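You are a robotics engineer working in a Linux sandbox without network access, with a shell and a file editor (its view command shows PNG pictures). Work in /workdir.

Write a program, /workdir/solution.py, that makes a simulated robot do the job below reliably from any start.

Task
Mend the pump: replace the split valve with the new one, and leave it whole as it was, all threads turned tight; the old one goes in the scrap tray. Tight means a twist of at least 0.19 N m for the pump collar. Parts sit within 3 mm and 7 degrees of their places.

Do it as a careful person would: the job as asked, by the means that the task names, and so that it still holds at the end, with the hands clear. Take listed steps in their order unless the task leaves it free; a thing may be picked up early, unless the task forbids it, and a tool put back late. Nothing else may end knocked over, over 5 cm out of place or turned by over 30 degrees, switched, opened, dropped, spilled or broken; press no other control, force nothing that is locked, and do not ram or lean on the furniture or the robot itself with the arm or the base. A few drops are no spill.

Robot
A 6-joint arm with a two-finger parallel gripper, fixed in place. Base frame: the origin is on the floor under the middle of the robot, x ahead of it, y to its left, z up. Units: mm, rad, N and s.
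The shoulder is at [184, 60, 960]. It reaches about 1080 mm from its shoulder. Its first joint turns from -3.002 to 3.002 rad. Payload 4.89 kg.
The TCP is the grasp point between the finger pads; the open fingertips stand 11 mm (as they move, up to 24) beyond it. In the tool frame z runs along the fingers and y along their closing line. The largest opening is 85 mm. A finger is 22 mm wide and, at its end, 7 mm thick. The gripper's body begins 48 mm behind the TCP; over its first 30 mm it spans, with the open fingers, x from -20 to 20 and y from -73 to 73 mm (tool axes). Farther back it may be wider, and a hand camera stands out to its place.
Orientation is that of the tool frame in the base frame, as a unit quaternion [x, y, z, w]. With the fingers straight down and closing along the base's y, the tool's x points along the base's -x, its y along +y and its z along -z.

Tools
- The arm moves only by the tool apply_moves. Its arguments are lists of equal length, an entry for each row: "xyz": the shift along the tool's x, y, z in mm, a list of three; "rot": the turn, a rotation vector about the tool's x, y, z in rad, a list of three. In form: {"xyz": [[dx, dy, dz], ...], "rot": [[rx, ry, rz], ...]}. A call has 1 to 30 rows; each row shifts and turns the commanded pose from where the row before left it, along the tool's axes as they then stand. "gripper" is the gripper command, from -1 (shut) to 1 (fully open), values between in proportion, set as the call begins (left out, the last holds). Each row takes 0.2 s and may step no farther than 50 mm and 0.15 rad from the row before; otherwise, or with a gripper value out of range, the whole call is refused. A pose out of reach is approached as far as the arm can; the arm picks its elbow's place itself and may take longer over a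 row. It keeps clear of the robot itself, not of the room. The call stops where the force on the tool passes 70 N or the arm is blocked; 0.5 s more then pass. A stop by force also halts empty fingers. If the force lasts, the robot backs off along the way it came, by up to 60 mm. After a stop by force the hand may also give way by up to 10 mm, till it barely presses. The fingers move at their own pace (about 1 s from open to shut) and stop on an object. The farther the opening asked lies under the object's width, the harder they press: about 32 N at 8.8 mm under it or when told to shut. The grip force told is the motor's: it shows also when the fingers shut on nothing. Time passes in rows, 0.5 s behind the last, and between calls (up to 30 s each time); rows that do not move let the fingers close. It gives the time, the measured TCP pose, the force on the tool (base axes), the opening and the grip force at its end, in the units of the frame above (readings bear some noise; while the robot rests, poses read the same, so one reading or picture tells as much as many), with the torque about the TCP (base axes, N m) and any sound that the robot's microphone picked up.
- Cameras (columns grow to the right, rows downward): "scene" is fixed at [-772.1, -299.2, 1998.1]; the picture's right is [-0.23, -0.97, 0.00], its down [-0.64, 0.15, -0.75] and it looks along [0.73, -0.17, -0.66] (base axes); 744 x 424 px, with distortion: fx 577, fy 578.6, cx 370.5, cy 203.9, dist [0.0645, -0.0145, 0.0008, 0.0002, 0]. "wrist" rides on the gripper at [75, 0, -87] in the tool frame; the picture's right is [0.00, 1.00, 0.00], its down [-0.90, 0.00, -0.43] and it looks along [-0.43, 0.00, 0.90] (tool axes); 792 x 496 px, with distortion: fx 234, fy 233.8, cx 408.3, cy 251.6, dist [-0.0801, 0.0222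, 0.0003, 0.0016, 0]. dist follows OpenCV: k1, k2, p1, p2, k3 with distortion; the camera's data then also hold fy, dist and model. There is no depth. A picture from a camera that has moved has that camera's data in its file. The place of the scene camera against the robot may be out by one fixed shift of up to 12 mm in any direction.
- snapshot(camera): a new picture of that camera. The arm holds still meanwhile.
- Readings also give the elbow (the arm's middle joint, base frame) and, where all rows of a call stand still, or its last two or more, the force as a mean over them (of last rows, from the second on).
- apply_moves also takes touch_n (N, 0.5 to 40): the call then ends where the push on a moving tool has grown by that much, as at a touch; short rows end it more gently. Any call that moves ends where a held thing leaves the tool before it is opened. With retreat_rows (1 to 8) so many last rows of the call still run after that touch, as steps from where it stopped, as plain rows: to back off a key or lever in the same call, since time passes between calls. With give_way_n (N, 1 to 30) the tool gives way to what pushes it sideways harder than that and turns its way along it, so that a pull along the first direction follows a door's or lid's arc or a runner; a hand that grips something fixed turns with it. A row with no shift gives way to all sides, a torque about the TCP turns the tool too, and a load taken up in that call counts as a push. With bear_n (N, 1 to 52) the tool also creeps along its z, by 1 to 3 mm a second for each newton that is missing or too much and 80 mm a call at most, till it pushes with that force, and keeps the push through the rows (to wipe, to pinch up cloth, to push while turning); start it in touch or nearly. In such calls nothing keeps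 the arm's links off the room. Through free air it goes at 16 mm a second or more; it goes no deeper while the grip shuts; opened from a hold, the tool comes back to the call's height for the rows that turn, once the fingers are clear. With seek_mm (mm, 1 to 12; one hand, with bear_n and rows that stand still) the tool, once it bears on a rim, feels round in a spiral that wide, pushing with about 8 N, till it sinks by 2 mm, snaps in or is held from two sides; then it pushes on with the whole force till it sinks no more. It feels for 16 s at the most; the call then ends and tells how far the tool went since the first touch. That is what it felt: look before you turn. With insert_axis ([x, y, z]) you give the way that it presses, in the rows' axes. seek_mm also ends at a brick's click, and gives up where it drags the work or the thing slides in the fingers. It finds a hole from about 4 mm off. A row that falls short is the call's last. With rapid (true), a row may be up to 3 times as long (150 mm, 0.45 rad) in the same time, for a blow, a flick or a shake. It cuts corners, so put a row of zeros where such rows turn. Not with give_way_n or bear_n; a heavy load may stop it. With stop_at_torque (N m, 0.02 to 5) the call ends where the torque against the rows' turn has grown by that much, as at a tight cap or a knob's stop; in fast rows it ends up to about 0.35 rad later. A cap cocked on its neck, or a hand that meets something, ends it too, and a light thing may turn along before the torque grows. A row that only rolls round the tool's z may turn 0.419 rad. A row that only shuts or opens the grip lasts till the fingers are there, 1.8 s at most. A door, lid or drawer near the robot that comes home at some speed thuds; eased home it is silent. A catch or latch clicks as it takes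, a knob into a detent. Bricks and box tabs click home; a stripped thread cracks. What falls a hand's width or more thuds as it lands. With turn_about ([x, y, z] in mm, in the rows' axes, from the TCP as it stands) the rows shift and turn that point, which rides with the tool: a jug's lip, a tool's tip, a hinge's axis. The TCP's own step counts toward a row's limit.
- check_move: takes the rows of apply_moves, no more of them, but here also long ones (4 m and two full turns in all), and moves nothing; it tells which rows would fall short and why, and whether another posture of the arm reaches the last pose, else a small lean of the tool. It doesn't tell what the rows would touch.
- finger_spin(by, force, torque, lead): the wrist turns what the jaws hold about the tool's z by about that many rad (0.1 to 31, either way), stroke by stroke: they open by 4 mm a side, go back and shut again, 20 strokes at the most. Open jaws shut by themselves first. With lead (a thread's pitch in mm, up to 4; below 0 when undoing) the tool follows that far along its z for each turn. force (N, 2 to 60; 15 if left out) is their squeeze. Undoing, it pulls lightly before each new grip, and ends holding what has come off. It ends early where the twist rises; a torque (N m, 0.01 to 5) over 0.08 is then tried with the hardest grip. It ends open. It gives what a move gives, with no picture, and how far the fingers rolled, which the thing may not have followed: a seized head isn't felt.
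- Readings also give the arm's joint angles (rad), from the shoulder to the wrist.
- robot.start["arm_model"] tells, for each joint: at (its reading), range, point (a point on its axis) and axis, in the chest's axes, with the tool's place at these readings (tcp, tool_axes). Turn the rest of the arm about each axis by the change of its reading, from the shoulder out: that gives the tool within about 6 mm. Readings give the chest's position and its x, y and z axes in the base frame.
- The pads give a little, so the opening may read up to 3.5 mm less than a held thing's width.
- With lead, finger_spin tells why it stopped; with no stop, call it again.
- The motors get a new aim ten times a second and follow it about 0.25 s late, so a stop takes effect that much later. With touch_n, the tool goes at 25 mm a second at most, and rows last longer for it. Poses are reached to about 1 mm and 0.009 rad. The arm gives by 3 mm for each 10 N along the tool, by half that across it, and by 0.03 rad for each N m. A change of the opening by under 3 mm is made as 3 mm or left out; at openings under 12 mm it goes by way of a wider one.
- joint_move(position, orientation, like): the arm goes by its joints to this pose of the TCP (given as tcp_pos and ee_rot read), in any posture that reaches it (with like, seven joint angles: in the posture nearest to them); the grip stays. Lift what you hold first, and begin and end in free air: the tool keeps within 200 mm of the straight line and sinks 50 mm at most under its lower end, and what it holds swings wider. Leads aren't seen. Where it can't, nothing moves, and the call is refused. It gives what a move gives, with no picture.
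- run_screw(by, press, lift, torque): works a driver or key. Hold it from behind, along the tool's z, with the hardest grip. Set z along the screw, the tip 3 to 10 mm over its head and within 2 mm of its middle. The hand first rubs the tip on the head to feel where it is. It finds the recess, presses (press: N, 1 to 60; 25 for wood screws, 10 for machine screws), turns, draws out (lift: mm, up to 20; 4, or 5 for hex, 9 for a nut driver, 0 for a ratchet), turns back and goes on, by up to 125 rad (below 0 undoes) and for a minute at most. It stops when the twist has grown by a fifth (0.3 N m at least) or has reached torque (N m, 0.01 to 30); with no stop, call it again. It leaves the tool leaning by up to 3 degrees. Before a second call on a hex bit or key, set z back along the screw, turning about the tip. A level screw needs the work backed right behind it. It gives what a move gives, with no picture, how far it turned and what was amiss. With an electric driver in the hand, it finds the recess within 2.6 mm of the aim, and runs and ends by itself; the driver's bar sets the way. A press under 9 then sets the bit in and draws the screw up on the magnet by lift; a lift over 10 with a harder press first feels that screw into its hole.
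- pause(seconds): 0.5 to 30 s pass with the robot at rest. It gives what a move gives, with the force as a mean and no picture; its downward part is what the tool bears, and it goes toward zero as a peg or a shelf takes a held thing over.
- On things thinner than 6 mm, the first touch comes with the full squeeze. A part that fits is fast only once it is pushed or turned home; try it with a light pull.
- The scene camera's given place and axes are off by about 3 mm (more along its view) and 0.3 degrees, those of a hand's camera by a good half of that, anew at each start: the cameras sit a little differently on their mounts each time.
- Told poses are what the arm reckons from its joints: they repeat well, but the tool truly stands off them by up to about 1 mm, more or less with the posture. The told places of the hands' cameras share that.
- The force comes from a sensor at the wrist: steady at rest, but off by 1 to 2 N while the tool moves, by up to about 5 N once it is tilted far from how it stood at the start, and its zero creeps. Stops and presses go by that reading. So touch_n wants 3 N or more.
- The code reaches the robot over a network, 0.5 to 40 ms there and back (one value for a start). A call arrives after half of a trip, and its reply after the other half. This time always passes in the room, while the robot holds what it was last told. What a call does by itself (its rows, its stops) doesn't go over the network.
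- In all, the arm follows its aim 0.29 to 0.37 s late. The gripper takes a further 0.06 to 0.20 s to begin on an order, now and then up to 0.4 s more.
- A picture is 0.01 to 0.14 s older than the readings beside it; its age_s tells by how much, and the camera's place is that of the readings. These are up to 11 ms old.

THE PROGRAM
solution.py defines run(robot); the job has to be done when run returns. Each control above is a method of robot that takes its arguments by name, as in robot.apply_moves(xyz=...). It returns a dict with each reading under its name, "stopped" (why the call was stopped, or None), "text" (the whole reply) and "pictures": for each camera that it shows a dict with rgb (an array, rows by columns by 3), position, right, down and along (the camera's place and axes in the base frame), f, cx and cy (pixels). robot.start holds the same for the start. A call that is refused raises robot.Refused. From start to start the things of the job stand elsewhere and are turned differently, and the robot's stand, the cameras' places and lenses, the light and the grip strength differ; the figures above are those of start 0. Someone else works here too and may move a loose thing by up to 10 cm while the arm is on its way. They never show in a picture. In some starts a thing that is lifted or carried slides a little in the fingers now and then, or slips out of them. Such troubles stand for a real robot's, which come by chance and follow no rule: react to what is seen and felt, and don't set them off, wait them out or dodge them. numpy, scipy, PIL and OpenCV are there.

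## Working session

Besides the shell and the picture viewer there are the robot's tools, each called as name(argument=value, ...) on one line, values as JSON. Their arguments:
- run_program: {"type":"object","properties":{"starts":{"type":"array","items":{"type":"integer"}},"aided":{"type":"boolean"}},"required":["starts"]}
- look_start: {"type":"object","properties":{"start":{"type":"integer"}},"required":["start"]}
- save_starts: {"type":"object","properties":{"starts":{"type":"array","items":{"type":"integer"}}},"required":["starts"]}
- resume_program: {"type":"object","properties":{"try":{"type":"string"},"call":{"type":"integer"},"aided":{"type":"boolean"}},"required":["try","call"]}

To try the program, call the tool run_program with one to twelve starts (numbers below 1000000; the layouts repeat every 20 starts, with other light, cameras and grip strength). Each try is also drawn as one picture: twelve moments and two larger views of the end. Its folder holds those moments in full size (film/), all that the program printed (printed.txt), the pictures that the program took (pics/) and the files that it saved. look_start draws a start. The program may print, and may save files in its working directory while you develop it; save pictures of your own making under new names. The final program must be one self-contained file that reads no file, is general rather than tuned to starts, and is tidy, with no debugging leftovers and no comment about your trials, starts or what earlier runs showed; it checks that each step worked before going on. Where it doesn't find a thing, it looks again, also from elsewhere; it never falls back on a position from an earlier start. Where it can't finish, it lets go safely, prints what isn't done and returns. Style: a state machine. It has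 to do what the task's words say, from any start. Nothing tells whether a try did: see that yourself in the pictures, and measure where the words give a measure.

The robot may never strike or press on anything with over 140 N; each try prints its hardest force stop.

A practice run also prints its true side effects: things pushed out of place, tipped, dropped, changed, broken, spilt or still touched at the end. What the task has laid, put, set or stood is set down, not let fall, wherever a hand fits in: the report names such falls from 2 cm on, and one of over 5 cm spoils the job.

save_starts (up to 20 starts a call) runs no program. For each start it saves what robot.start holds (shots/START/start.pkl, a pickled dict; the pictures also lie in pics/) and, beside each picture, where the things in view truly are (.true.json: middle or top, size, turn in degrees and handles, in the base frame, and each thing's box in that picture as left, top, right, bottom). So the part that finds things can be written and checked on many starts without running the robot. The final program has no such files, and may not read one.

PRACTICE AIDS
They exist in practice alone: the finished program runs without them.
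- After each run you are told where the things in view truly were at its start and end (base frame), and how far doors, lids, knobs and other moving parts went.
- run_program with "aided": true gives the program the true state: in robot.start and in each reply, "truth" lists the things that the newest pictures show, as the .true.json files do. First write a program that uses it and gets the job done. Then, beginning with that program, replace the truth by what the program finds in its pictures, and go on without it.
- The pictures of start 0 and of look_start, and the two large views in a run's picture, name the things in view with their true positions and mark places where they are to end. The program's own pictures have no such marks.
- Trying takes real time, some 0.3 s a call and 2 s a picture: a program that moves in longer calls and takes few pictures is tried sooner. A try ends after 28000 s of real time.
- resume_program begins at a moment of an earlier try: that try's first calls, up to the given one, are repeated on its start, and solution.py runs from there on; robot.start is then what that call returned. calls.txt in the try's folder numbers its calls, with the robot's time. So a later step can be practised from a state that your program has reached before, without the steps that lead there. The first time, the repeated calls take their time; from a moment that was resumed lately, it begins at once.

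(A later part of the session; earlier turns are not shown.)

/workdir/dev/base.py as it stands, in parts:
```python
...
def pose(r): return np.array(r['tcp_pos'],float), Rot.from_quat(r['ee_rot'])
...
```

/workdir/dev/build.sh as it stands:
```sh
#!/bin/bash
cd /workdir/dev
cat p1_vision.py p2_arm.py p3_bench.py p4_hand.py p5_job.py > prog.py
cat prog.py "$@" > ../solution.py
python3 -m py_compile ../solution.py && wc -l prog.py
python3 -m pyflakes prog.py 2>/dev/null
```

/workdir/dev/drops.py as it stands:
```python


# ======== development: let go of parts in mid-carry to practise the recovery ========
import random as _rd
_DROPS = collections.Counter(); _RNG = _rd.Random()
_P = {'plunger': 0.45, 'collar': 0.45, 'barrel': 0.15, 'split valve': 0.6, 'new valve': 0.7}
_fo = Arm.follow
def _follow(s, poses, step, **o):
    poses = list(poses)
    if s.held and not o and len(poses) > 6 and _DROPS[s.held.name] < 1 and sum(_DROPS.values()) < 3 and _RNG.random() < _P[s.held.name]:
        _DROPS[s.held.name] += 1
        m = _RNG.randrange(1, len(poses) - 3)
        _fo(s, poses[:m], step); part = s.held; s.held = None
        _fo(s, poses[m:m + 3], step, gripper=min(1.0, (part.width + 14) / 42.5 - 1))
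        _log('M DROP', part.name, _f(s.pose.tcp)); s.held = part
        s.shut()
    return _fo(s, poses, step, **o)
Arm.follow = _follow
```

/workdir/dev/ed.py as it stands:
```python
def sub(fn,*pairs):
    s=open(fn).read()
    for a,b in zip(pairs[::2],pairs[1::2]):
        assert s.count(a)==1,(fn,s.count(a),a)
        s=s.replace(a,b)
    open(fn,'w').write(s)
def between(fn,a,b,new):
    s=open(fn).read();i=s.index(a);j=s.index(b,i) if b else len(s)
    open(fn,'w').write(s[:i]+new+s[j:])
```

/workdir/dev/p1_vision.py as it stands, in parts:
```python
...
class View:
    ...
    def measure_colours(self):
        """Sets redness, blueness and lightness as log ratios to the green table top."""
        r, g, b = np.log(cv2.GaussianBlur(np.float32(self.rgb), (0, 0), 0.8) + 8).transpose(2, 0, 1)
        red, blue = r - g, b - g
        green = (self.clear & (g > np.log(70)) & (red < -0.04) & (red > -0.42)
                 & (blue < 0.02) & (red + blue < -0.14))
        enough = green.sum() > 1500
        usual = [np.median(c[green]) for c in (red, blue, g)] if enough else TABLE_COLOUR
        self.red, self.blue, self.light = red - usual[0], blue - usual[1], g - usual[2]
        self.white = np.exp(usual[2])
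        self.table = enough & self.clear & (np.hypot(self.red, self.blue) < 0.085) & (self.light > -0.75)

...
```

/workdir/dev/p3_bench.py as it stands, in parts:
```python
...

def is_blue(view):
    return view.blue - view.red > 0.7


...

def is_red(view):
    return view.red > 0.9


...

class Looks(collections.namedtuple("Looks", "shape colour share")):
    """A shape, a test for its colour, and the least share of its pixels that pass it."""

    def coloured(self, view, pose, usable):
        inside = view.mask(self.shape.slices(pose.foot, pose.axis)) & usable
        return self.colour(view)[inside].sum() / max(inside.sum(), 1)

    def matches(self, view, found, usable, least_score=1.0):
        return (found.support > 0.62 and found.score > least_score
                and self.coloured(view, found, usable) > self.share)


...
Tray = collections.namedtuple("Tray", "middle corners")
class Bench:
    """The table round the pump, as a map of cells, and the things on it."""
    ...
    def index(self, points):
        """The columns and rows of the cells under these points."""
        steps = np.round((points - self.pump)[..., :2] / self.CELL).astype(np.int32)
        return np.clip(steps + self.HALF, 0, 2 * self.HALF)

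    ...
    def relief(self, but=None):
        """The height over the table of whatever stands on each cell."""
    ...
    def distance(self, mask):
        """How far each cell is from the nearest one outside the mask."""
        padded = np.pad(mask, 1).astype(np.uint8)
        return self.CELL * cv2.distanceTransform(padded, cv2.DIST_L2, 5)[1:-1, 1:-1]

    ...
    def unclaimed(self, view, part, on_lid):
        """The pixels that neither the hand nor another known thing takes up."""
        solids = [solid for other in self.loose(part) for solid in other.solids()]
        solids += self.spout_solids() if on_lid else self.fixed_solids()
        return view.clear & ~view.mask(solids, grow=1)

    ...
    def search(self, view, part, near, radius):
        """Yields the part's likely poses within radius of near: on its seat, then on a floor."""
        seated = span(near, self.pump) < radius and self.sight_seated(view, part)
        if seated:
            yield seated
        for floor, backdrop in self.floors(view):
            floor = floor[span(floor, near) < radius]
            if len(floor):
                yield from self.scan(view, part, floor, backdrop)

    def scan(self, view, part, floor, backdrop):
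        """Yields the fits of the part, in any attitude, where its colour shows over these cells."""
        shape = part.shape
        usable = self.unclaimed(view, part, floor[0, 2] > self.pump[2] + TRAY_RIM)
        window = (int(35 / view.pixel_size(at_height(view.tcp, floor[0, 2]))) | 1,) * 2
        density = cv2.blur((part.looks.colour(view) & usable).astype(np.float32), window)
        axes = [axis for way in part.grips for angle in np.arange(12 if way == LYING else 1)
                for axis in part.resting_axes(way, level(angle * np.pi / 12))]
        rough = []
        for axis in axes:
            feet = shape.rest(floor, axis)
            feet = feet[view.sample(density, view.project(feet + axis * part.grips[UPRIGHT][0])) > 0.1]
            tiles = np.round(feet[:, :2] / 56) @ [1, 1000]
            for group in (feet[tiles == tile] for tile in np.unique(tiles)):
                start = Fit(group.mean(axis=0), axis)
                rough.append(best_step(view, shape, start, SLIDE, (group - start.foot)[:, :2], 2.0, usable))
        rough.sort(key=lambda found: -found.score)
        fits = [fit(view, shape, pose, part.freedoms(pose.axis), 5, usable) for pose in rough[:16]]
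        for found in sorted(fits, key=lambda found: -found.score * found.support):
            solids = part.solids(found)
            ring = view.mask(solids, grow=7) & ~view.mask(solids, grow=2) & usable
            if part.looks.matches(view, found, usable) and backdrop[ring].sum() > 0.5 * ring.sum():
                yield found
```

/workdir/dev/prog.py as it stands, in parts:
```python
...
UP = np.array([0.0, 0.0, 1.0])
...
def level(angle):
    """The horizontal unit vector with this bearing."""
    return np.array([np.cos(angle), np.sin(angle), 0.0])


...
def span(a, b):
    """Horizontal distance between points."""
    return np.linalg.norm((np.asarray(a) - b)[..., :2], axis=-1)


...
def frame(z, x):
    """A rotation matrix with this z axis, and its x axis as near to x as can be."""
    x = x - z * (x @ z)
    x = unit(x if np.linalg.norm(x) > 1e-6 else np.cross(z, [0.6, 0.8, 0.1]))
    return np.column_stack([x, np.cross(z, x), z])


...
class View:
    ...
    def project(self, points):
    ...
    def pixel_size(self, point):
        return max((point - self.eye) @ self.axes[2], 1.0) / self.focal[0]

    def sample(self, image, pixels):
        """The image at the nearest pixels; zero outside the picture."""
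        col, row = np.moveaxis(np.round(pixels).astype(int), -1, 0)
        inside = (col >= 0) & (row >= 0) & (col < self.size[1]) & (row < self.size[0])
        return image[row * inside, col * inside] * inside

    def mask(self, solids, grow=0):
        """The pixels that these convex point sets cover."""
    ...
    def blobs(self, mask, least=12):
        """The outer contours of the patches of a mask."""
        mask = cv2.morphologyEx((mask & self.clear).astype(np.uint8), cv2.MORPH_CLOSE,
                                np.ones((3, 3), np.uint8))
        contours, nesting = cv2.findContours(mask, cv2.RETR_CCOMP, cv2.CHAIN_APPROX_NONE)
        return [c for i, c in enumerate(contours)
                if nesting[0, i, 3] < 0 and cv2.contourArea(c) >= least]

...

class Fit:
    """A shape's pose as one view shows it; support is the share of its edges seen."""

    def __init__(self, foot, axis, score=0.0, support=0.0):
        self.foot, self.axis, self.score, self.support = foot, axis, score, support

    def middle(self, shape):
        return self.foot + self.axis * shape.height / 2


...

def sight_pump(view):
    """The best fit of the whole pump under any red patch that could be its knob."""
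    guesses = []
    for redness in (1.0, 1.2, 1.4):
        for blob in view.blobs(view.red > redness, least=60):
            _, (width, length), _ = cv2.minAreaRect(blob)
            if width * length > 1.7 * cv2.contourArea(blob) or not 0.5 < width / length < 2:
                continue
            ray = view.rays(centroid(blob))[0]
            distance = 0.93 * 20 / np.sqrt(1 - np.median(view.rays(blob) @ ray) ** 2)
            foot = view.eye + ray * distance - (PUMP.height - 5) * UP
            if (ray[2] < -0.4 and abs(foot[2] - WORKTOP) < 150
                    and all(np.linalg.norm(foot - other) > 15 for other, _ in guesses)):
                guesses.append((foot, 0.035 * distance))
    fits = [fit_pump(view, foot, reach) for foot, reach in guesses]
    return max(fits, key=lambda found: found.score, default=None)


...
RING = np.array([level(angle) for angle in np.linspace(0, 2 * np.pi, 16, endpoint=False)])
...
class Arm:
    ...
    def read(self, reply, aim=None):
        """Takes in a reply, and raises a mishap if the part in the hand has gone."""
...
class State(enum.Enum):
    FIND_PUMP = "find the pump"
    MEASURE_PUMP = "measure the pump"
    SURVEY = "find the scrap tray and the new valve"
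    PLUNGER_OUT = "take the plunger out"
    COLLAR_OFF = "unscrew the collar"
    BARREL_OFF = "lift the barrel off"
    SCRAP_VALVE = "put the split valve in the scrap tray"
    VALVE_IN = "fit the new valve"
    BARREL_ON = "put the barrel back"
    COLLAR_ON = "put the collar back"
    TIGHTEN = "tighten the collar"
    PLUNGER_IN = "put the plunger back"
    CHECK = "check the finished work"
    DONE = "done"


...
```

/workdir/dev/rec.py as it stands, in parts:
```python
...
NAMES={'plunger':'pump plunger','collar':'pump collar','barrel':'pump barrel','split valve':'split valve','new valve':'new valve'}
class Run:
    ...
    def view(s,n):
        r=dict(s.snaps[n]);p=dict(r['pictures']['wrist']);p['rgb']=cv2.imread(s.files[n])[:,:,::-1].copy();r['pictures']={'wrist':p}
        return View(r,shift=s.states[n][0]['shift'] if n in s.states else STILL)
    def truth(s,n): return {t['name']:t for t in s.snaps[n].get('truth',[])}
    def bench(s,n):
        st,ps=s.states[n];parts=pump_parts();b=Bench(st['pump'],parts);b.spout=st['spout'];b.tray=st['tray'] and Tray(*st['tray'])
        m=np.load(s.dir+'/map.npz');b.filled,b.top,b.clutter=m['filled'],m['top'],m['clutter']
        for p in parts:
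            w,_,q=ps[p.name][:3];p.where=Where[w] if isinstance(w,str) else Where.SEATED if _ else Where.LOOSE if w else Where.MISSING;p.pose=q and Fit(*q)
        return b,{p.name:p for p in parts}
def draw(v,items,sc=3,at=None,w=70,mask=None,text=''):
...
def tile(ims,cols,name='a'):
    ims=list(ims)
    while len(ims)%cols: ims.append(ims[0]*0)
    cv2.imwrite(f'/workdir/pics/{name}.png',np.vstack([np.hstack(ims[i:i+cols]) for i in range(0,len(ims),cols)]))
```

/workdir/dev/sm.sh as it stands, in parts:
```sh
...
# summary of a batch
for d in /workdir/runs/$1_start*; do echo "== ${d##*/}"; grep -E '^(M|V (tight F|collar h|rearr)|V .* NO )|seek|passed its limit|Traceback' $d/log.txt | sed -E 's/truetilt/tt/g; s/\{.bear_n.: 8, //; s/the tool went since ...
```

```bash
cd /workdir/dev; cat > t2.py <<'EOF'
from rec import *
import collections
D=collections.defaultdict(list); V=[]
for d in sorted(glob.glob('/workdir/runs/0*_start*')):
    if int(d.split('/')[-1][:3])<20 or not glob.glob(d+'/rec.pkl'): continue
    R=Run(d.split('/')[-1]); st=list(R.states.values())[-1][0]; pump=st['pump']; tray=Tray(*st['tray'])
    L=open(d+'/log.txt').read().split('S PLUNGER_OUT')[1].split('\n')[1]; last=int(L.split()[0])
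    side=frame(UP,level(st['spout']))
    for n in [n for n in sorted(R.snaps) if n<last][-6:]:
        v=R.view(n)
        for k,m in (('knob',v.mask([pump+211*UP+15*RING])),('tray',v.mask([tray.middle+0.7*(tray.corners-tray.middle)+15*UP]))):
            m=m&v.clear
            if m.sum()>80: D[k].append([np.percentile(c[m],20) for c in (v.red,v.blue,v.red+v.blue,v.light)])
        m=v.clear&(v.red>0.35)&~v.mask([pump+211*UP+40*RING,tray.middle+90*RING,tray.middle+90*RING+30*UP],grow=10)
        if m.sum()>5000: D['room'].append([np.percentile(c[m],80) for c in (v.red,v.blue,v.red+v.blue,v.light)])
for k,a in D.items(): print(k,len(a),'red,blue,sum,light\n',np.percentile(a,[0,5,50,95,100],axis=0).T.round(2))
EOF
python3 t2.py
```

```text
knob 193 red,blue,sum,light
 [[ 0.45  0.64  1.31  1.41  1.44]
 [-0.05 -0.04  0.01  0.15  0.16]
 [ 0.43  0.79  1.35  1.42  1.44]
 [-1.5  -1.42 -1.21 -0.47 -0.45]]
tray 190 red,blue,sum,light
 [[ 0.58  0.66  0.96  1.04  1.06]
 [-0.19 -0.1  -0.05  0.07  0.11]
 [ 0.7   0.76  0.95  0.99  1.01]
 [-1.43 -1.18 -0.96 -0.61 -0.35]]
room 201 red,blue,sum,light
 [[ 0.51  0.53  0.58  0.6   0.65]
 [-0.12 -0.07 -0.05 -0.02  0.  ]
 [ 0.38  0.41  0.49  0.51  0.55]
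 [-0.98 -0.63 -0.55 -0.47  0.65]]
```

```bash
cd /workdir/dev; cp prog.py old_prog.py; cat > e16.py <<'EOF'
from ed import *
s=open('p3_bench.py').read(); i=s.index('def is_blue'); j=s.index('class Looks'); tests=s[i:j]
open('p3_bench.py','w').write(s[:i]+s[j:])
tests=tests.replace('''def is_red(view):
    return view.red > 0.9
''','''def is_red(view, purity=0.62):
    """Red plastic, which glare makes pale but not orange like brick or wood."""
    return (view.red > 0.5) & (view.red + view.blue > purity)
''')
sub('p1_vision.py','class Fit:\n',tests+'class Fit:\n',
'''    for redness in (1.0, 1.2, 1.4):
        for blob in view.blobs(view.red > redness, least=60):''','''    for purity in (0.65, 0.95, 1.2):
        for blob in view.blobs(is_red(view, purity), least=60):''',
'max((point - self.eye) @ self.axes[2], 1.0) / self.focal[0]','max((point - self.eye) @ self.axes[2], 50.0) / self.focal[0]')
sub('p3_bench.py','''            floor = floor[span(floor, near) < radius]
            if len(floor):
                yield from self.scan(view, part, floor, backdrop)
''','''            yield from self.scan(view, part, floor[span(floor, near) < radius], backdrop)
''','''        shape = part.shape
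        usable = self.unclaimed(view, part, floor''','''        if not len(floor):
            return
        shape = part.shape
        usable = self.unclaimed(view, part, floor''')
EOF
python3 e16.py; ./build.sh harness.py; cat > t2.py <<'EOF'
from rec import *
import collections
O={}; exec(open('old_prog.py').read(),O)
C=collections.Counter(); E=collections.defaultdict(list)
for d in sorted(glob.glob('/workdir/runs/0*_start*')):
    if int(d.split('/')[-1][:3])<21 or not glob.glob(d+'/rec.pkl'): continue
    R=Run(d.split('/')[-1]); b,P=R.bench(max(R.states)); pump=b.pump
    log=open(d+'/log.txt').read(); at=lambda s:int(log.split('S '+s)[1].split('\n')[1].split()[0])
    for n in sorted(R.snaps):
        v=R.view(n)
        if n<at('MEASURE_PUMP'):
            for k,fn in (('old',O['sight_pump']),('new',sight_pump)):
                f=fn(v); ok=bool(f and f.support>0.7 and f.score>1.3); C['pump',k,ok]+=1
                if ok: E['pump',k].append(np.linalg.norm(f.foot-pump))
        elif n%2:
            for k,fn in (('old',O['Bench'].sight_tray),('new',Bench.sight_tray)):
                t=fn(b,v); C['tray',k,bool(t)]+=1
                if t: E['tray',k].append(span(t.middle,b.tray.middle))
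print(sorted(C.items())); print({k:np.percentile(a,[50,95,100]).round(1).tolist() for k,a in E.items()})
EOF
python3 t2.py
```

```text
1590 prog.py
[(('pump', 'new', False), 27), (('pump', 'new', True), 31), (('pump', 'old', False), 28), (('pump', 'old', True), 30), (('tray', 'new', False), 280), (('tray', 'new', True), 265), (('tray', 'old', False), 357), (('tray', 'old', True), 188)]
{('pump', 'old'): [8.1, 13.7, 16.1], ('pump', 'new'): [7.8, 13.6, 15.8], ('tray', 'new'): [3.7, 6.5, 9.5], ('tray', 'old'): [4.1, 8.6, 11.4]}
```

```bash
cd /workdir/dev; cat > t2.py <<'EOF'
from rec import *
A=[]
for d in sorted(glob.glob('/workdir/runs/0*_start*')):
    if int(d.split('/')[-1][:3])<16 or not glob.glob(d+'/rec.pkl'): continue
    R=Run(d.split('/')[-1]); b,P=R.bench(max(R.states))
    log=open(d+'/log.txt').read(); n0=int(log.split('S COLLAR_OFF')[1].split('\n')[1].split()[0]) if 'S COLLAR_OFF' in log else 0
    if not n0: continue
    n=[k for k in sorted(R.snaps) if k<n0][-2]; v=R.view(n)
    r,g,bl=np.log(cv2.GaussianBlur(np.float32(v.rgb),(0,0),0.8)+8).transpose(2,0,1)
    cells=b.cells[(b.distance(b.relief()==0)>30)&b.top&(b.radii<330)]; px=v.project(cells); ok=v.sample(v.clear,px)
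    s=lambda im:v.sample(im,px)[ok]
    A.append([np.median(s(r-g)),np.median(s(bl-g)),np.median(s(r+bl-2*g)),np.exp(np.median(s(g))),s(v.table).mean(),np.percentile(s(np.hypot(v.red,v.blue)),90)])
print(len(A));print(np.percentile(A,[0,5,50,95,100],axis=0).T.round(3))
EOF
python3 t2.py
```

```text
63
[[-2.16000e-01 -1.74000e-01 -1.16000e-01 -8.20000e-02 -7.00000e-02]
 [-2.01000e-01 -1.95000e-01 -1.38000e-01 -7.60000e-02 -5.00000e-02]
 [-3.25000e-01 -2.96000e-01 -2.57000e-01 -2.10000e-01 -1.89000e-01]
 [ 1.26566e+02  1.41509e+02  1.74900e+02  2.06128e+02  2.29238e+02]
 [ 7.00000e-01  7.36000e-01  8.44000e-01  9.88000e-01  1.00000e+00]
 [ 1.90000e-02  3.30000e-02  2.18000e-01  8.27000e-01  1.31400e+00]]
```

```bash
cd /workdir/dev; python3 - <<'EOF'
from ed import *
sub('p1_vision.py','(red < -0.04)','(red < -0.02)')
sub('drops.py',"_P = {'plunger': 0.45, 'collar': 0.45, 'barrel': 0.15, 'split valve': 0.6, 'new valve': 0.7}","_P = {'plunger': 0.35, 'collar': 0.4, 'barrel': 0.7, 'split valve': 0.6, 'new valve': 0.8}")
EOF
./build.sh harness.py drops.py
```

```text
1590 prog.py
```

run_program(starts=[58,52,43,45,47,53,55,59,40,46], aided=true)

```text
start 58: the program ran to its end; ended at 942 s after 416 calls; force stops 0; side effects: none; picture: runs/024_start58/film.png
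truly, at the start (base frame, mm): new valve middle [511.0, -476.0, 757.0], turned -1.0 degrees; pump barrel middle [520.0, -595.0, 869.0], turned 180.0 degrees; pump plunger middle [520.0, -595.0, 904.0], turned 180.0 degrees; pump collar middle [520.0, -595.0, 838.0], turned 180.0 degrees; plunger top middle [520.0, -595.0, 939.0], turned 180.0 degrees; spump scrap top [304.0, -665.0, 744.0], turned 150.0 degrees
truly, at the end (base frame, mm): new valve middle [511.0, -476.0, 757.0], turned -1.0 degrees; pump barrel middle [120.0, -647.0, 772.0], turned -178.0 degrees; pump plunger middle [180.0, -778.0, 773.0], turned 150.0 degrees; pump collar middle [428.0, -765.0, 749.0], turned 139.0 degrees; plunger top middle [180.0, -778.0, 808.0], turned 150.0 degrees; split valve middle [495.0, -634.0, 835.0], turned -125.0 degrees; spump scrap top [304.0, -665.0, 744.0], turned 150.0 degrees; scrap tray middle [304.0, -665.0, 755.0], turned 150.0 degrees
Trying to lift the barrel off: the barrel slipped out of the fingers.
Trying to put the split valve in the scrap tray: the split valve slipped out of the fingers.
Trying to put the split valve in the scrap tray: the split valve is not in sight.
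Trying to put the split valve in the scrap tray: the split valve is not in sight.
Trying to put the split valve in the scrap tray: the split valve is not in sight.
Trying to put the split valve in the scrap tray: the split valve is not in sight.
Trying to put the split valve in the scrap tray: the split valve is not in sight.
Trying to put the split valve in the scrap tray: the split valve is not in sight.
Trying to put the split valve in the scrap tray: the split valve is not in sight.
Trying to put the split valve in the scrap tray: the split valve is not in sight.
Not done: put the split valve in the scrap tray; fit the new valve; put the barrel back; put the collar back; tighten the collar; put the plunger back; check the finished work.
calls 416 clock 942.0

start 52: the program ran to its end; ended at 1361 s after 598 calls; force stops 0; side effects: none; picture: runs/024_start52/film.png
truly, at the start (base frame, mm): new valve middle [371.0, 543.0, 757.0], turned 125.0 degrees; pump barrel middle [530.0, 545.0, 869.0], turned 0.0 degrees; pump plunger middle [530.0, 545.0, 904.0], turned 0.0 degrees; pump collar middle [530.0, 545.0, 838.0], turned 0.0 degrees; plunger top middle [530.0, 545.0, 939.0], turned 0.0 degrees; spump scrap top [727.0, 519.0, 744.0], turned 15.0 degrees
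truly, at the end (base frame, mm): pump barrel middle [530.0, 546.0, 869.0], turned 166.0 degrees; pump plunger middle [530.0, 546.0, 904.0], turned 177.0 degrees; pump collar middle [530.0, 545.0, 838.0], turned 5.0 degrees; plunger top middle [530.0, 546.0, 939.0], turned 177.0 degrees; split valve middle [725.0, 518.0, 761.0], turned -15.0 degrees; spump scrap top [727.0, 519.0, 744.0], turned 15.0 degrees; scrap tray middle [727.0, 519.0, 755.0], turned 15.0 degrees; plunger rest middle [262.0, 614.0, 754.0], turned 0.0 degrees; sauce pump leaflet middle [327.0, 818.0, 873.0], turned 6.0 degrees
Trying to take the plunger out: the plunger slipped out of the fingers.
Trying to take the plunger out: the plunger slipped out of the fingers.
Trying to lift the barrel off: the barrel slipped out of the fingers.
Trying to lift the barrel off: something is in the way of the barrel.
Trying to lift the barrel off: something is in the way of the barrel.
Trying to lift the barrel off: something is in the way of the barrel.
Trying to lift the barrel off: something is in the way of the barrel.
Trying to lift the barrel off: something is in the way of the barrel.
Trying to lift the barrel off: something is in the way of the barrel.
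Trying to lift the barrel off: the barrel is not where it was.
Trying to fit the new valve: the new valve slipped out of the fingers.
Trying to fit the new valve: the fingers missed the new valve.
The pump is mended and the split valve is in the scrap tray.
calls 598 clock 1361.0

start 43: the program ran to its end; ended at 993 s after 324 calls; force stops 0; side effects: spump collar on the floor; picture: runs/024_start43/film.png
truly, at the start (base frame, mm): pump barrel middle [647.0, -407.0, 869.0], turned -135.0 degrees; pump plunger middle [647.0, -407.0, 904.0], turned -135.0 degrees; pump collar middle [647.0, -407.0, 838.0], turned -135.0 degrees; plunger top middle [647.0, -407.0, 939.0], turned -135.0 degrees; spump scrap top [562.0, -726.0, 744.0], turned -105.0 degrees
truly, at the end (base frame, mm): pump barrel middle [647.0, -407.0, 869.0], turned -135.0 degrees; pump plunger middle [495.0, -551.0, 773.0], turned -150.0 degrees; pump collar middle [504.0, 1320.0, 26.0], turned -56.0 degrees; plunger top middle [495.0, -551.0, 808.0], turned -150.0 degrees; spump scrap top [562.0, -726.0, 744.0], turned -105.0 degrees; scrap tray middle [562.0, -726.0, 755.0], turned -105.0 degrees
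Trying to unscrew the collar: the collar slipped out of the fingers.
Trying to unscrew the collar: the collar is not in sight.
Trying to unscrew the collar: the collar is not in sight.
Trying to unscrew the collar: the collar is not in sight.
Trying to unscrew the collar: the collar is not in sight.
Trying to unscrew the collar: the collar is not in sight.
Trying to unscrew the collar: the collar is not in sight.
Trying to unscrew the collar: the collar is not in sight.
Trying to unscrew the collar: the collar is not in sight.
Not done: unscrew the collar; lift the barrel off; put the split valve in the scrap tray; fit the new valve; put the barrel back; put the collar back; tighten the collar; put the plunger back; check the finished work.
calls 324 clock 993.0

start 45: the program ran to its end; ended at 1522 s after 504 calls; force stops 0; side effects: none; picture: runs/024_start45/film.png
truly, at the start (base frame, mm): new valve middle [624.0, -404.0, 757.0], turned 139.0 degrees; pump barrel middle [620.0, -595.0, 869.0], turned 180.0 degrees; pump plunger middle [620.0, -595.0, 904.0], turned 180.0 degrees; pump collar middle [620.0, -595.0, 838.0], turned 180.0 degrees; plunger top middle [620.0, -595.0, 939.0], turned 180.0 degrees; spump scrap top [390.0, -798.0, 744.0], turned 179.0 degrees
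truly, at the end (base frame, mm): new valve middle [669.0, -381.0, 750.0], turned 115.0 degrees; pump barrel middle [632.0, -378.0, 754.0], turned 25.0 degrees; pump plunger middle [420.0, -642.0, 773.0], turned 93.0 degrees; pump collar middle [308.0, -576.0, 749.0], turned 161.0 degrees; plunger top middle [420.0, -642.0, 808.0], turned 93.0 degrees; split valve middle [619.0, -594.0, 842.0], turned 179.0 degrees; spump scrap top [390.0, -798.0, 744.0], turned 179.0 degrees; scrap tray middle [390.0, -798.0, 755.0], turned 179.0 degrees
Trying to take the plunger out: the plunger slipped out of the fingers.
Trying to lift the barrel off: the barrel slipped out of the fingers.
Trying to lift the barrel off: the barrel is not in sight.
Trying to lift the barrel off: the barrel is not in sight.
Trying to lift the barrel off: the barrel is not in sight.
Trying to lift the barrel off: the barrel is not in sight.
Trying to lift the barrel off: the barrel is not in sight.
Trying to lift the barrel off: the barrel is not in sight.
Trying to lift the barrel off: the barrel is not in sight.
Trying to lift the barrel off: the barrel is not in sight.
Not done: lift the barrel off; put the split valve in the scrap tray; fit the new valve; put the barrel back; put the collar back; tighten the collar; put the plunger back; check the finished work.
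calls 504 clock 1521.5

start 47: the program ran to its end; ended at 821 s after 358 calls; force stops 0; side effects: none; picture: runs/024_start47/film.png
truly, at the start (base frame, mm): new valve middle [743.0, -543.0, 757.0], turned 129.0 degrees; pump barrel middle [570.0, -545.0, 869.0], turned 180.0 degrees; pump plunger middle [570.0, -545.0, 904.0], turned 180.0 degrees; pump collar middle [570.0, -545.0, 838.0], turned 180.0 degrees; plunger top middle [570.0, -545.0, 939.0], turned 180.0 degrees; spump scrap top [339.0, -684.0, 744.0], turned 175.0 degrees
truly, at the end (base frame, mm): pump barrel middle [570.0, -544.0, 869.0], turned 106.0 degrees; pump plunger middle [571.0, -545.0, 904.0], turned -105.0 degrees; pump collar middle [570.0, -545.0, 838.0], turned 172.0 degrees; plunger top middle [571.0, -545.0, 939.0], turned -105.0 degrees; split valve middle [339.0, -683.0, 761.0], turned 155.0 degrees; spump scrap top [339.0, -684.0, 744.0], turned 175.0 degrees; scrap tray middle [339.0, -684.0, 755.0], turned 175.0 degrees; plunger rest middle [840.0, -615.0, 754.0], turned 180.0 degrees
Trying to take the plunger out: the plunger slipped out of the fingers.
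Trying to lift the barrel off: the barrel slipped out of the fingers.
Trying to fit the new valve: the new valve slipped out of the fingers.
The pump is mended and the split valve is in the scrap tray.
calls 358 clock 821.1

start 53: the program ran to its end; ended at 1145 s after 478 calls; force stops 0; side effects: none; picture: runs/024_start53/film.png
truly, at the start (base frame, mm): new valve middle [749.0, -550.0, 757.0], turned 120.0 degrees; pump barrel middle [620.0, -645.0, 869.0], turned 180.0 degrees; pump plunger middle [620.0, -645.0, 904.0], turned 180.0 degrees; pump collar middle [620.0, -645.0, 838.0], turned 180.0 degrees; plunger top middle [620.0, -645.0, 939.0], turned 180.0 degrees; spump scrap top [359.0, -739.0, 744.0], turned -172.0 degrees
truly, at the end (base frame, mm): pump barrel middle [620.0, -645.0, 869.0], turned 151.0 degrees; pump plunger middle [620.0, -645.0, 904.0], turned -180.0 degrees; pump collar middle [620.0, -645.0, 838.0], turned -76.0 degrees; plunger top middle [620.0, -645.0, 939.0], turned -180.0 degrees; split valve middle [358.0, -741.0, 761.0], turned 165.0 degrees; spump scrap top [358.0, -740.0, 744.0], turned -172.0 degrees; plunger rest middle [890.0, -715.0, 754.0], turned 180.0 degrees; scrap tray middle [358.0, -740.0, 755.0], turned -172.0 degrees; sauce pump leaflet middle [892.0, -897.0, 873.0], turned -175.0 degrees
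Trying to unscrew the collar: the collar slipped out of the fingers.
Trying to unscrew the collar: something is in the way of the collar.
Trying to lift the barrel off: the barrel slipped out of the fingers.
Trying to lift the barrel off: something is in the way of the barrel.
Trying to lift the barrel off: something is in the way of the barrel.
Trying to lift the barrel off: something is in the way of the barrel.
Trying to lift the barrel off: something is in the way of the barrel.
Trying to fit the new valve: the new valve is not where it was.
Trying to put the collar back: the collar is not where it was.
The pump is mended and the split valve is in the scrap tray.
calls 478 clock 1144.6

start 55: the program ran to its end; ended at 1679 s after 1046 calls; force stops 0; side effects: none; picture: runs/024_start55/film.png
truly, at the start (base frame, mm): new valve middle [661.0, -323.0, 757.0], turned -137.0 degrees; pump barrel middle [520.0, -495.0, 869.0], turned 180.0 degrees; pump plunger middle [520.0, -495.0, 904.0], turned 180.0 degrees; pump collar middle [520.0, -495.0, 838.0], turned 180.0 degrees; plunger top middle [520.0, -495.0, 939.0], turned 180.0 degrees; spump scrap top [262.0, -500.0, 744.0], turned 141.0 degrees
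truly, at the end (base frame, mm): new valve middle [152.0, -614.0, 757.0], turned 45.0 degrees; pump barrel middle [720.0, -451.0, 772.0], turned -165.0 degrees; pump plunger middle [389.0, -655.0, 773.0], turned 165.0 degrees; pump collar middle [264.0, -682.0, 749.0], turned 149.0 degrees; plunger top middle [389.0, -655.0, 808.0], turned 165.0 degrees; split valve middle [262.0, -499.0, 754.0], turned -180.0 degrees; spump scrap top [262.0, -500.0, 744.0], turned 141.0 degrees; scrap tray middle [262.0, -500.0, 755.0], turned 141.0 degrees
Trying to put the split valve in the scrap tray: the split valve slipped out of the fingers.
Trying to fit the new valve: the new valve slipped out of the fingers.
Trying to fit the new valve: the new valve cannot be gripped from above.
Trying to fit the new valve: the new valve cannot be gripped from above.
Trying to fit the new valve: the new valve cannot be gripped from above.
Trying to fit the new valve: the new valve cannot be gripped from above.
Trying to fit the new valve: the new valve cannot be gripped from above.
Trying to fit the new valve: the new valve cannot be gripped from above.
Trying to fit the new valve: the new valve cannot be gripped from above.
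Trying to fit the new valve: the new valve cannot be gripped from above.
Not done: fit the new valve; put the barrel back; put the collar back; tighten the collar; put the plunger back; check the finished work.
calls 1046 clock 1678.8

start 59: the program ran to its end; ended at 870 s after 404 calls; force stops 0; side effects: none; picture: runs/024_start59/film.png
truly, at the start (base frame, mm): new valve middle [799.0, -466.0, 757.0], turned -161.0 degrees; pump barrel middle [570.0, -495.0, 869.0], turned 180.0 degrees; pump plunger middle [570.0, -495.0, 904.0], turned 180.0 degrees; pump collar middle [570.0, -495.0, 838.0], turned 180.0 degrees; plunger top middle [570.0, -495.0, 939.0], turned 180.0 degrees; spump scrap top [313.0, -447.0, 744.0], turned 162.0 degrees; scrap tray middle [313.0, -447.0, 755.0], turned 162.0 degrees
truly, at the end (base frame, mm): new valve middle [799.0, -466.0, 757.0], turned -161.0 degrees; pump barrel middle [319.0, -748.0, 772.0], turned 166.0 degrees; pump plunger middle [437.0, -656.0, 773.0], turned 165.0 degrees; pump collar middle [318.0, -619.0, 749.0], turned 160.0 degrees; plunger top middle [437.0, -656.0, 808.0], turned 165.0 degrees; split valve middle [608.0, -519.0, 835.0], turned 146.0 degrees; spump scrap top [313.0, -447.0, 744.0], turned 162.0 degrees
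Trying to put the split valve in the scrap tray: the split valve slipped out of the fingers.
Trying to put the split valve in the scrap tray: the split valve is not in sight.
Trying to put the split valve in the scrap tray: the split valve is not in sight.
Trying to put the split valve in the scrap tray: the split valve is not in sight.
Trying to put the split valve in the scrap tray: the split valve is not in sight.
Trying to put the split valve in the scrap tray: the split valve is not in sight.
Trying to put the split valve in the scrap tray: the split valve is not in sight.
Trying to put the split valve in the scrap tray: the split valve is not in sight.
Trying to put the split valve in the scrap tray: the split valve is not in sight.
Not done: put the split valve in the scrap tray; fit the new valve; put the barrel back; put the collar back; tighten the collar; put the plunger back; check the finished work.
calls 404 clock 869.9

start 40: the program ran to its end; ended at 543 s after 215 calls; force stops 0; side effects: none; picture: runs/024_start40/film.png
truly, at the start (base frame, mm): new valve middle [757.0, -648.0, 757.0], turned -104.0 degrees; pump barrel middle [520.0, -645.0, 869.0], turned 180.0 degrees; pump plunger middle [520.0, -645.0, 904.0], turned 180.0 degrees; pump collar middle [520.0, -645.0, 838.0], turned 180.0 degrees; plunger top middle [520.0, -645.0, 939.0], turned 180.0 degrees; spump scrap top [203.0, -638.0, 744.0], turned -164.0 degrees
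truly, at the end (base frame, mm): new valve middle [757.0, -648.0, 757.0], turned -104.0 degrees; pump barrel middle [220.0, -799.0, 772.0], turned -17.0 degrees; pump plunger middle [339.0, -753.0, 773.0], turned 165.0 degrees; pump collar middle [344.0, -633.0, 749.0], turned -160.0 degrees; plunger top middle [339.0, -753.0, 808.0], turned 165.0 degrees; split valve middle [520.0, -645.0, 842.0], turned 180.0 degrees; spump scrap top [203.0, -638.0, 744.0], turned -164.0 degrees; scrap tray middle [203.0, -638.0, 755.0], turned -164.0 degrees
Trying to lift the barrel off: the barrel slipped out of the fingers.
Trying to lift the barrel off: the fingers missed the barrel.
Trying to lift the barrel off: the fingers missed the barrel.
Trying to lift the barrel off: the fingers missed the barrel.
Trying to lift the barrel off: the fingers missed the barrel.
Trying to lift the barrel off: the fingers missed the barrel.
Trying to lift the barrel off: the fingers missed the barrel.
Trying to lift the barrel off: the fingers missed the barrel.
Trying to lift the barrel off: the fingers missed the barrel.
Not done: lift the barrel off; put the split valve in the scrap tray; fit the new valve; put the barrel back; put the collar back; tighten the collar; put the plunger back; check the finished work.
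calls 215 clock 542.6

start 46: the program ran to its end; ended at 735 s after 277 calls; force stops 0; side effects: none; picture: runs/024_start46/film.png
truly, at the start (base frame, mm): new valve middle [549.0, 546.0, 757.0], turned -101.0 degrees; pump barrel middle [545.0, 370.0, 869.0], turned -90.0 degrees; pump plunger middle [545.0, 370.0, 904.0], turned -90.0 degrees; pump collar middle [545.0, 370.0, 838.0], turned -90.0 degrees; plunger top middle [545.0, 370.0, 939.0], turned -90.0 degrees; spump scrap top [650.0, 30.0, 744.0], turned -59.0 degrees; scrap tray middle [650.0, 30.0, 755.0], turned -59.0 degrees
truly, at the end (base frame, mm): new valve middle [549.0, 546.0, 757.0], turned -101.0 degrees; pump barrel middle [545.0, 371.0, 869.0], turned -90.0 degrees; pump plunger middle [679.0, 386.0, 755.0], turned 137.0 degrees; pump collar middle [545.0, 370.0, 838.0], turned -90.0 degrees; plunger top middle [655.0, 361.0, 759.0], turned 137.0 degrees; spump scrap top [650.0, 30.0, 744.0], turned -59.0 degrees; plunger rest middle [615.0, 640.0, 754.0], turned -90.0 degrees; sauce pump leaflet middle [857.0, 693.0, 873.0], turned -77.0 degrees
Trying to take the plunger out: the plunger slipped out of the fingers.
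Trying to take the plunger out: something is in the hand's way.
Trying to take the plunger out: something is in the hand's way.
Trying to take the plunger out: something is in the hand's way.
Trying to take the plunger out: the plunger is not where it was.
Trying to take the plunger out: the plunger is not in sight.
Trying to take the plunger out: the plunger is not in sight.
Trying to take the plunger out: the plunger is not in sight.
Trying to take the plunger out: the plunger is not in sight.
Not done: take the plunger out; unscrew the collar; lift the barrel off; put the split valve in the scrap tray; fit the new valve; put the barrel back; put the collar back; tighten the collar; put the plunger back; check the finished work.
calls 277 clock 734.8
```

```bash
cd /workdir/dev; for s in 58 59 45 55 40 52 53 46; do echo == $s; grep -E '^(M|V rearr)' ../runs/024_start$s/log.txt | sed -E 's/ the [a-z ]* slipped out of the fingers/ slip/' | cut -c1-75 | awk '!seen[substr($0,1,17) substr($0,length($0)-12)]++' | head -9 | tr '\n' '|'; echo; done; cat > t2.py <<'EOF'
from rec import *
ims=[]
def first(run,pat,k=0):
    return [int(l.split('@')[1].split()[0]) for l in open(f'/workdir/runs/{run}/log.txt') if l.startswith('M') and pat in l][k]
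for run,name,pat,back in (('024_start58','split valve','valve slipped',0),('024_start59','split valve','valve slipped',0),('024_start45','barrel','barrel slipped',0),('024_start40','barrel','missed',1),('024_start52','barrel','in the way',1),('024_start53','barrel','in the way of the barrel',1),('024_start53','collar','in the way of the collar',1),('024_start46','plunger',"hand's way",1)):
    R=Run(run); n0=first(run,pat); ns=sorted(R.states)
    ns=[k for k in ns if k<n0][-1:] if back else [k for k in ns if k>n0 and NAMES[name] in R.truth(k)]
    n=min(ns[:6],key=lambda k:np.linalg.norm(R.view(k).project(np.array(R.truth(k)[NAMES[name]]['centre']))-[400,200]))
    t=R.truth(n)[NAMES[name]]; b,P=R.bench(n); p=P[name]; v=R.view(n)
    print(run,n,t['centre'],t.get('tilt'),'r',round(span(t['centre'],b.pump)),p.pose.axis.round(2))
    ims.append(draw(v,[(p.shape,p.pose)] if back else [],sc=1.5,at=t['centre'],w=100,text=run[-2:]+' '+name))
tile(ims,4)
EOF
python3 t2.py
```

```text
== 58
M DROP barrel (413.9 -587.8 934.3)|M BARREL_OFF @59 slip|M DROP split valve (430.7 -633.5 909.9)|M SCRAP_VALVE @96 slip|M SCRAP_VALVE @139 the split valve is not in sight|M SCRAP_VALVE @174 the split valve is not in sight|M SCRAP_VALVE @218 the split valve is not in sight|M SCRAP_VALVE @259 the split valve is not in sight|M SCRAP_VALVE @298 the split valve is not in sight|
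== 59
M DROP split valve (512.7 -494.9 909.4)|M SCRAP_VALVE @72 slip|M SCRAP_VALVE @114 the split valve is not in sight|M SCRAP_VALVE @155 the split valve is not in sight|M SCRAP_VALVE @193 the split valve is not in sight|M SCRAP_VALVE @236 the split valve is not in sight|M SCRAP_VALVE @279 the split valve is not in sight|M SCRAP_VALVE @322 the split valve is not in sight|M SCRAP_VALVE @365 the split valve is not in sight|
== 45
M DROP plunger (546.1 -620.2 1000.5)|M PLUNGER_OUT @25 slip|M DROP barrel (528.4 -563.6 934.0)|M BARREL_OFF @86 slip|M BARREL_OFF @133 the barrel is not in sight|M BARREL_OFF @177 the barrel is not in sight|M BARREL_OFF @226 the barrel is not in sight|M BARREL_OFF @284 the barrel is not in sight|M BARREL_OFF @343 the barrel is not in sight|
== 55
M DROP split valve (290.6 -505.6 909.4)|M SCRAP_VALVE @76 slip|M DROP new valve (542.9 -471.2 894.7)|M VALVE_IN @134 slip|V rearrange 2.3 0.78 upright 2.3s|V rearrange 7.0 0.5 upright 0.6s|V rearrange 7.0 0.5 upright 0.5s|M VALVE_IN @254 the new valve cannot be gripped from above|V rearrange 7.0 0.5 upright 0.4s|
== 40
M DROP barrel (255.6 -785.1 944.3)|M BARREL_OFF @59 slip|V rearrange 7.0 0.0 inverted 1.0s|M BARREL_OFF @75 the fingers missed the barrel|V rearrange 8.0 0.5 inverted 0.8s|M BARREL_OFF @91 the fingers missed the barrel|V rearrange 8.4 -0.65 inverted 0.9s|V rearrange 6.0 0.0 inverted 1.0s|M BARREL_OFF @128 the fingers missed the barrel|
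== 52
M DROP plunger (420.8 619.2 998.0)|M PLUNGER_OUT @31 slip|V rearrange 8.2 0.2 lying 2.3s|M PLUNGER_OUT @50 slip|V rearrange 10.4 0.35 lying 1.7s|V rearrange 1.7 -0.78 upright 1.9s|M DROP barrel (475.5 639.8 975.7)|M BARREL_OFF @140 slip|V rearrange 44.5 -0.61 upright 1.8s|
== 53
M DROP collar (432.4 -635.5 947.1)|M COLLAR_OFF @45 slip|V rearrange 34.6 0.0 lying 1.6s|M COLLAR_OFF @60 something is in the way of the collar|V rearrange 36.6 0.0 lying 1.7s|V rearr push (413 -662 775) (462 -711 775) 0.4s|V rearrange 8.3 0.2 lying 2.1s|V rearrange 1.6 -0.61 upright 1.7s|M DROP barrel (530.8 -654.3 935.6)|
== 46
M DROP plunger (610.3 303.6 996.4)|M PLUNGER_OUT @29 slip|V rearrange 73.4 -0.61 upright 2.2s|M PLUNGER_OUT @38 something is in the hand's way|V rearrange 73.8 0.61 upright 1.9s|V rearr push (673 294 770) (691 361 770) 0.4s|V rearrange 73.4 -0.61 upright 2.1s|M PLUNGER_OUT @59 something is in the hand's way|V rearrange 73.8 0.61 upright 2.3s|
024_start58 120 [495.0, -634.0, 835.0] 90 r 46 [-0. -0.  1.]
024_start59 89 [608.0, -519.0, 835.0] 90 r 46 [-0.01  0.01  1.  ]
024_start45 99 [632.0, -378.0, 754.0] 90 r 217 [0. 0. 1.]Traceback (most recent call last):
  File "/workdir/dev/t2.py", line 8, in <module>
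    n=min(ns[:6],key=lambda k:np.linalg.norm(R.view(k).project(np.array(R.truth(k)[NAMES[name]]['centre']))-[400,200]))
  File "/workdir/dev/t2.py", line 8, in <lambda>
    n=min(ns[:6],key=lambda k:np.linalg.norm(R.view(k).project(np.array(R.truth(k)[NAMES[name]]['centre']))-[400,200]))
                                                                        ~~~~~~~~~~^^^^^^^^^^^^^
KeyError: 'pump barrel'
```

View /workdir/pics/a.png

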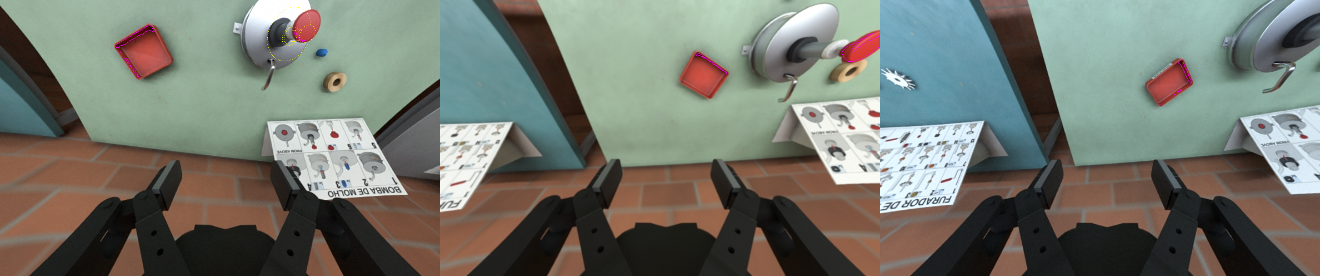

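```bash
cd /workdir/dev; ls; wc -l p*.py; cat build.sh; cat t2.py; cat rec.py
```

```text
base.py
build.sh
drops.py
e1.py
e10.py
e11.py
e12.py
e13.py
e14.py
e15.py
e16.py
e2.py
e3.py
e4.py
e5.py
e6.py
e7.py
e8.py
e9.py
ed.py
geo.py
gt.py
harness.py
maps.py
mem.py
mont.py
old_prog.py
p1_vision.py
p2_arm.py
p3_bench.py
p4_hand.py
p5_job.py
prog.py
rec.py
side.py
sm.sh
st.py
stats.py
t1.py
t2.py
t3.py
t4.py
vt.py
   386 p1_vision.py
   203 p2_arm.py
   302 p3_bench.py
   387 p4_hand.py
   312 p5_job.py
  1590 prog.py
  3180 total
#!/bin/bash
cd /workdir/dev
cat p1_vision.py p2_arm.py p3_bench.py p4_hand.py p5_job.py > prog.py
cat prog.py "$@" > ../solution.py
python3 -m py_compile ../solution.py && wc -l prog.py
python3 -m pyflakes prog.py 2>/dev/null
from rec import *
ims=[]
def first(run,pat,k=0):
    return [int(l.split('@')[1].split()[0]) for l in open(f'/workdir/runs/{run}/log.txt') if l.startswith('M') and pat in l][k]
for run,name,pat,back in (('024_start58','split valve','valve slipped',0),('024_start59','split valve','valve slipped',0),('024_start45','barrel','barrel slipped',0),('024_start40','barrel','missed',1),('024_start52','barrel','in the way',1),('024_start53','barrel','in the way of the barrel',1),('024_start53','collar','in the way of the collar',1),('024_start46','plunger',"hand's way",1)):
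    R=Run(run); n0=first(run,pat); ns=sorted(R.states)
    ns=[k for k in ns if k<n0][-1:] if back else [k for k in ns if k>n0 and NAMES[name] in R.truth(k)]
    n=min(ns[:6],key=lambda k:np.linalg.norm(R.view(k).project(np.array(R.truth(k)[NAMES[name]]['centre']))-[400,200]))
    t=R.truth(n)[NAMES[name]]; b,P=R.bench(n); p=P[name]; v=R.view(n)
    print(run,n,t['centre'],t.get('tilt'),'r',round(span(t['centre'],b.pump)),p.pose.axis.round(2))
    ims.append(draw(v,[(p.shape,p.pose)] if back else [],sc=1.5,at=t['centre'],w=100,text=run[-2:]+' '+name))
tile(ims,4)
import pickle,glob,sys
exec(open('/workdir/dev/prog.py').read())
NAMES={'plunger':'pump plunger','collar':'pump collar','barrel':'pump barrel','split valve':'split valve','new valve':'new valve'}
class Run:
    def __init__(s,name):
        s.dir=glob.glob(f'/workdir/runs/{name}')[0]; s.rec=pickle.load(open(s.dir+'/rec.pkl','rb'))
        s.snaps={r[0]:r[3] for r in s.rec if r[1]=='snapshot' and r[2]['camera']=='wrist'}
        s.files=dict(zip(sorted(s.snaps),sorted(glob.glob(s.dir+'/pics/*_wrist.png'))[1:]))
        s.states={r[0]:r[2:] for r in s.rec if r[1]=='state'}
        s.grips={r[0]:r[2:] for r in s.rec if r[1]=='grip'}
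    def view(s,n):
        r=dict(s.snaps[n]);p=dict(r['pictures']['wrist']);p['rgb']=cv2.imread(s.files[n])[:,:,::-1].copy();r['pictures']={'wrist':p}
        return View(r,shift=s.states[n][0]['shift'] if n in s.states else STILL)
    def truth(s,n): return {t['name']:t for t in s.snaps[n].get('truth',[])}
    def bench(s,n):
        st,ps=s.states[n];parts=pump_parts();b=Bench(st['pump'],parts);b.spout=st['spout'];b.tray=st['tray'] and Tray(*st['tray'])
        m=np.load(s.dir+'/map.npz');b.filled,b.top,b.clutter=m['filled'],m['top'],m['clutter']
        for p in parts:
            w,_,q=ps[p.name][:3];p.where=Where[w] if isinstance(w,str) else Where.SEATED if _ else Where.LOOSE if w else Where.MISSING;p.pose=q and Fit(*q)
        return b,{p.name:p for p in parts}
def draw(v,items,sc=3,at=None,w=70,mask=None,text=''):
    im=cv2.resize(v.rgb.astype(np.uint8)[:,:,::-1],None,fx=sc,fy=sc,interpolation=cv2.INTER_CUBIC)
    if mask is not None:
        cs,_=cv2.findContours(cv2.resize(mask.astype(np.uint8),None,fx=sc,fy=sc,interpolation=cv2.INTER_NEAREST),cv2.RETR_LIST,1);cv2.drawContours(im,cs,-1,(255,0,255),1)
    for sh,f in items:
        if f is None: continue
        p,_=sh.outline(f.foot,f.axis,v.eye,3*v.pixel_size(f.foot))
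        for u in v.project(p): cv2.circle(im,tuple(np.round((u+0.5)*sc-0.5).astype(int).tolist()),1 if sc>2 else 0,(0,255,255),-1)
    if at is not None:
        x,y=np.clip(v.project(np.array(at,float)),0,[791,495]).astype(int);W=int(w*sc);im=cv2.copyMakeBorder(im,*[W]*4,0);im=im[int(y*sc):int(y*sc)+2*W,int(x*sc):int(x*sc)+2*W]
    im=np.ascontiguousarray(im);cv2.putText(im,text,(3,15),0,0.5,(0,255,255),1)
    return im
def tile(ims,cols,name='a'):
    ims=list(ims)
    while len(ims)%cols: ims.append(ims[0]*0)
    cv2.imwrite(f'/workdir/pics/{name}.png',np.vstack([np.hstack(ims[i:i+cols]) for i in range(0,len(ims),cols)]))
```

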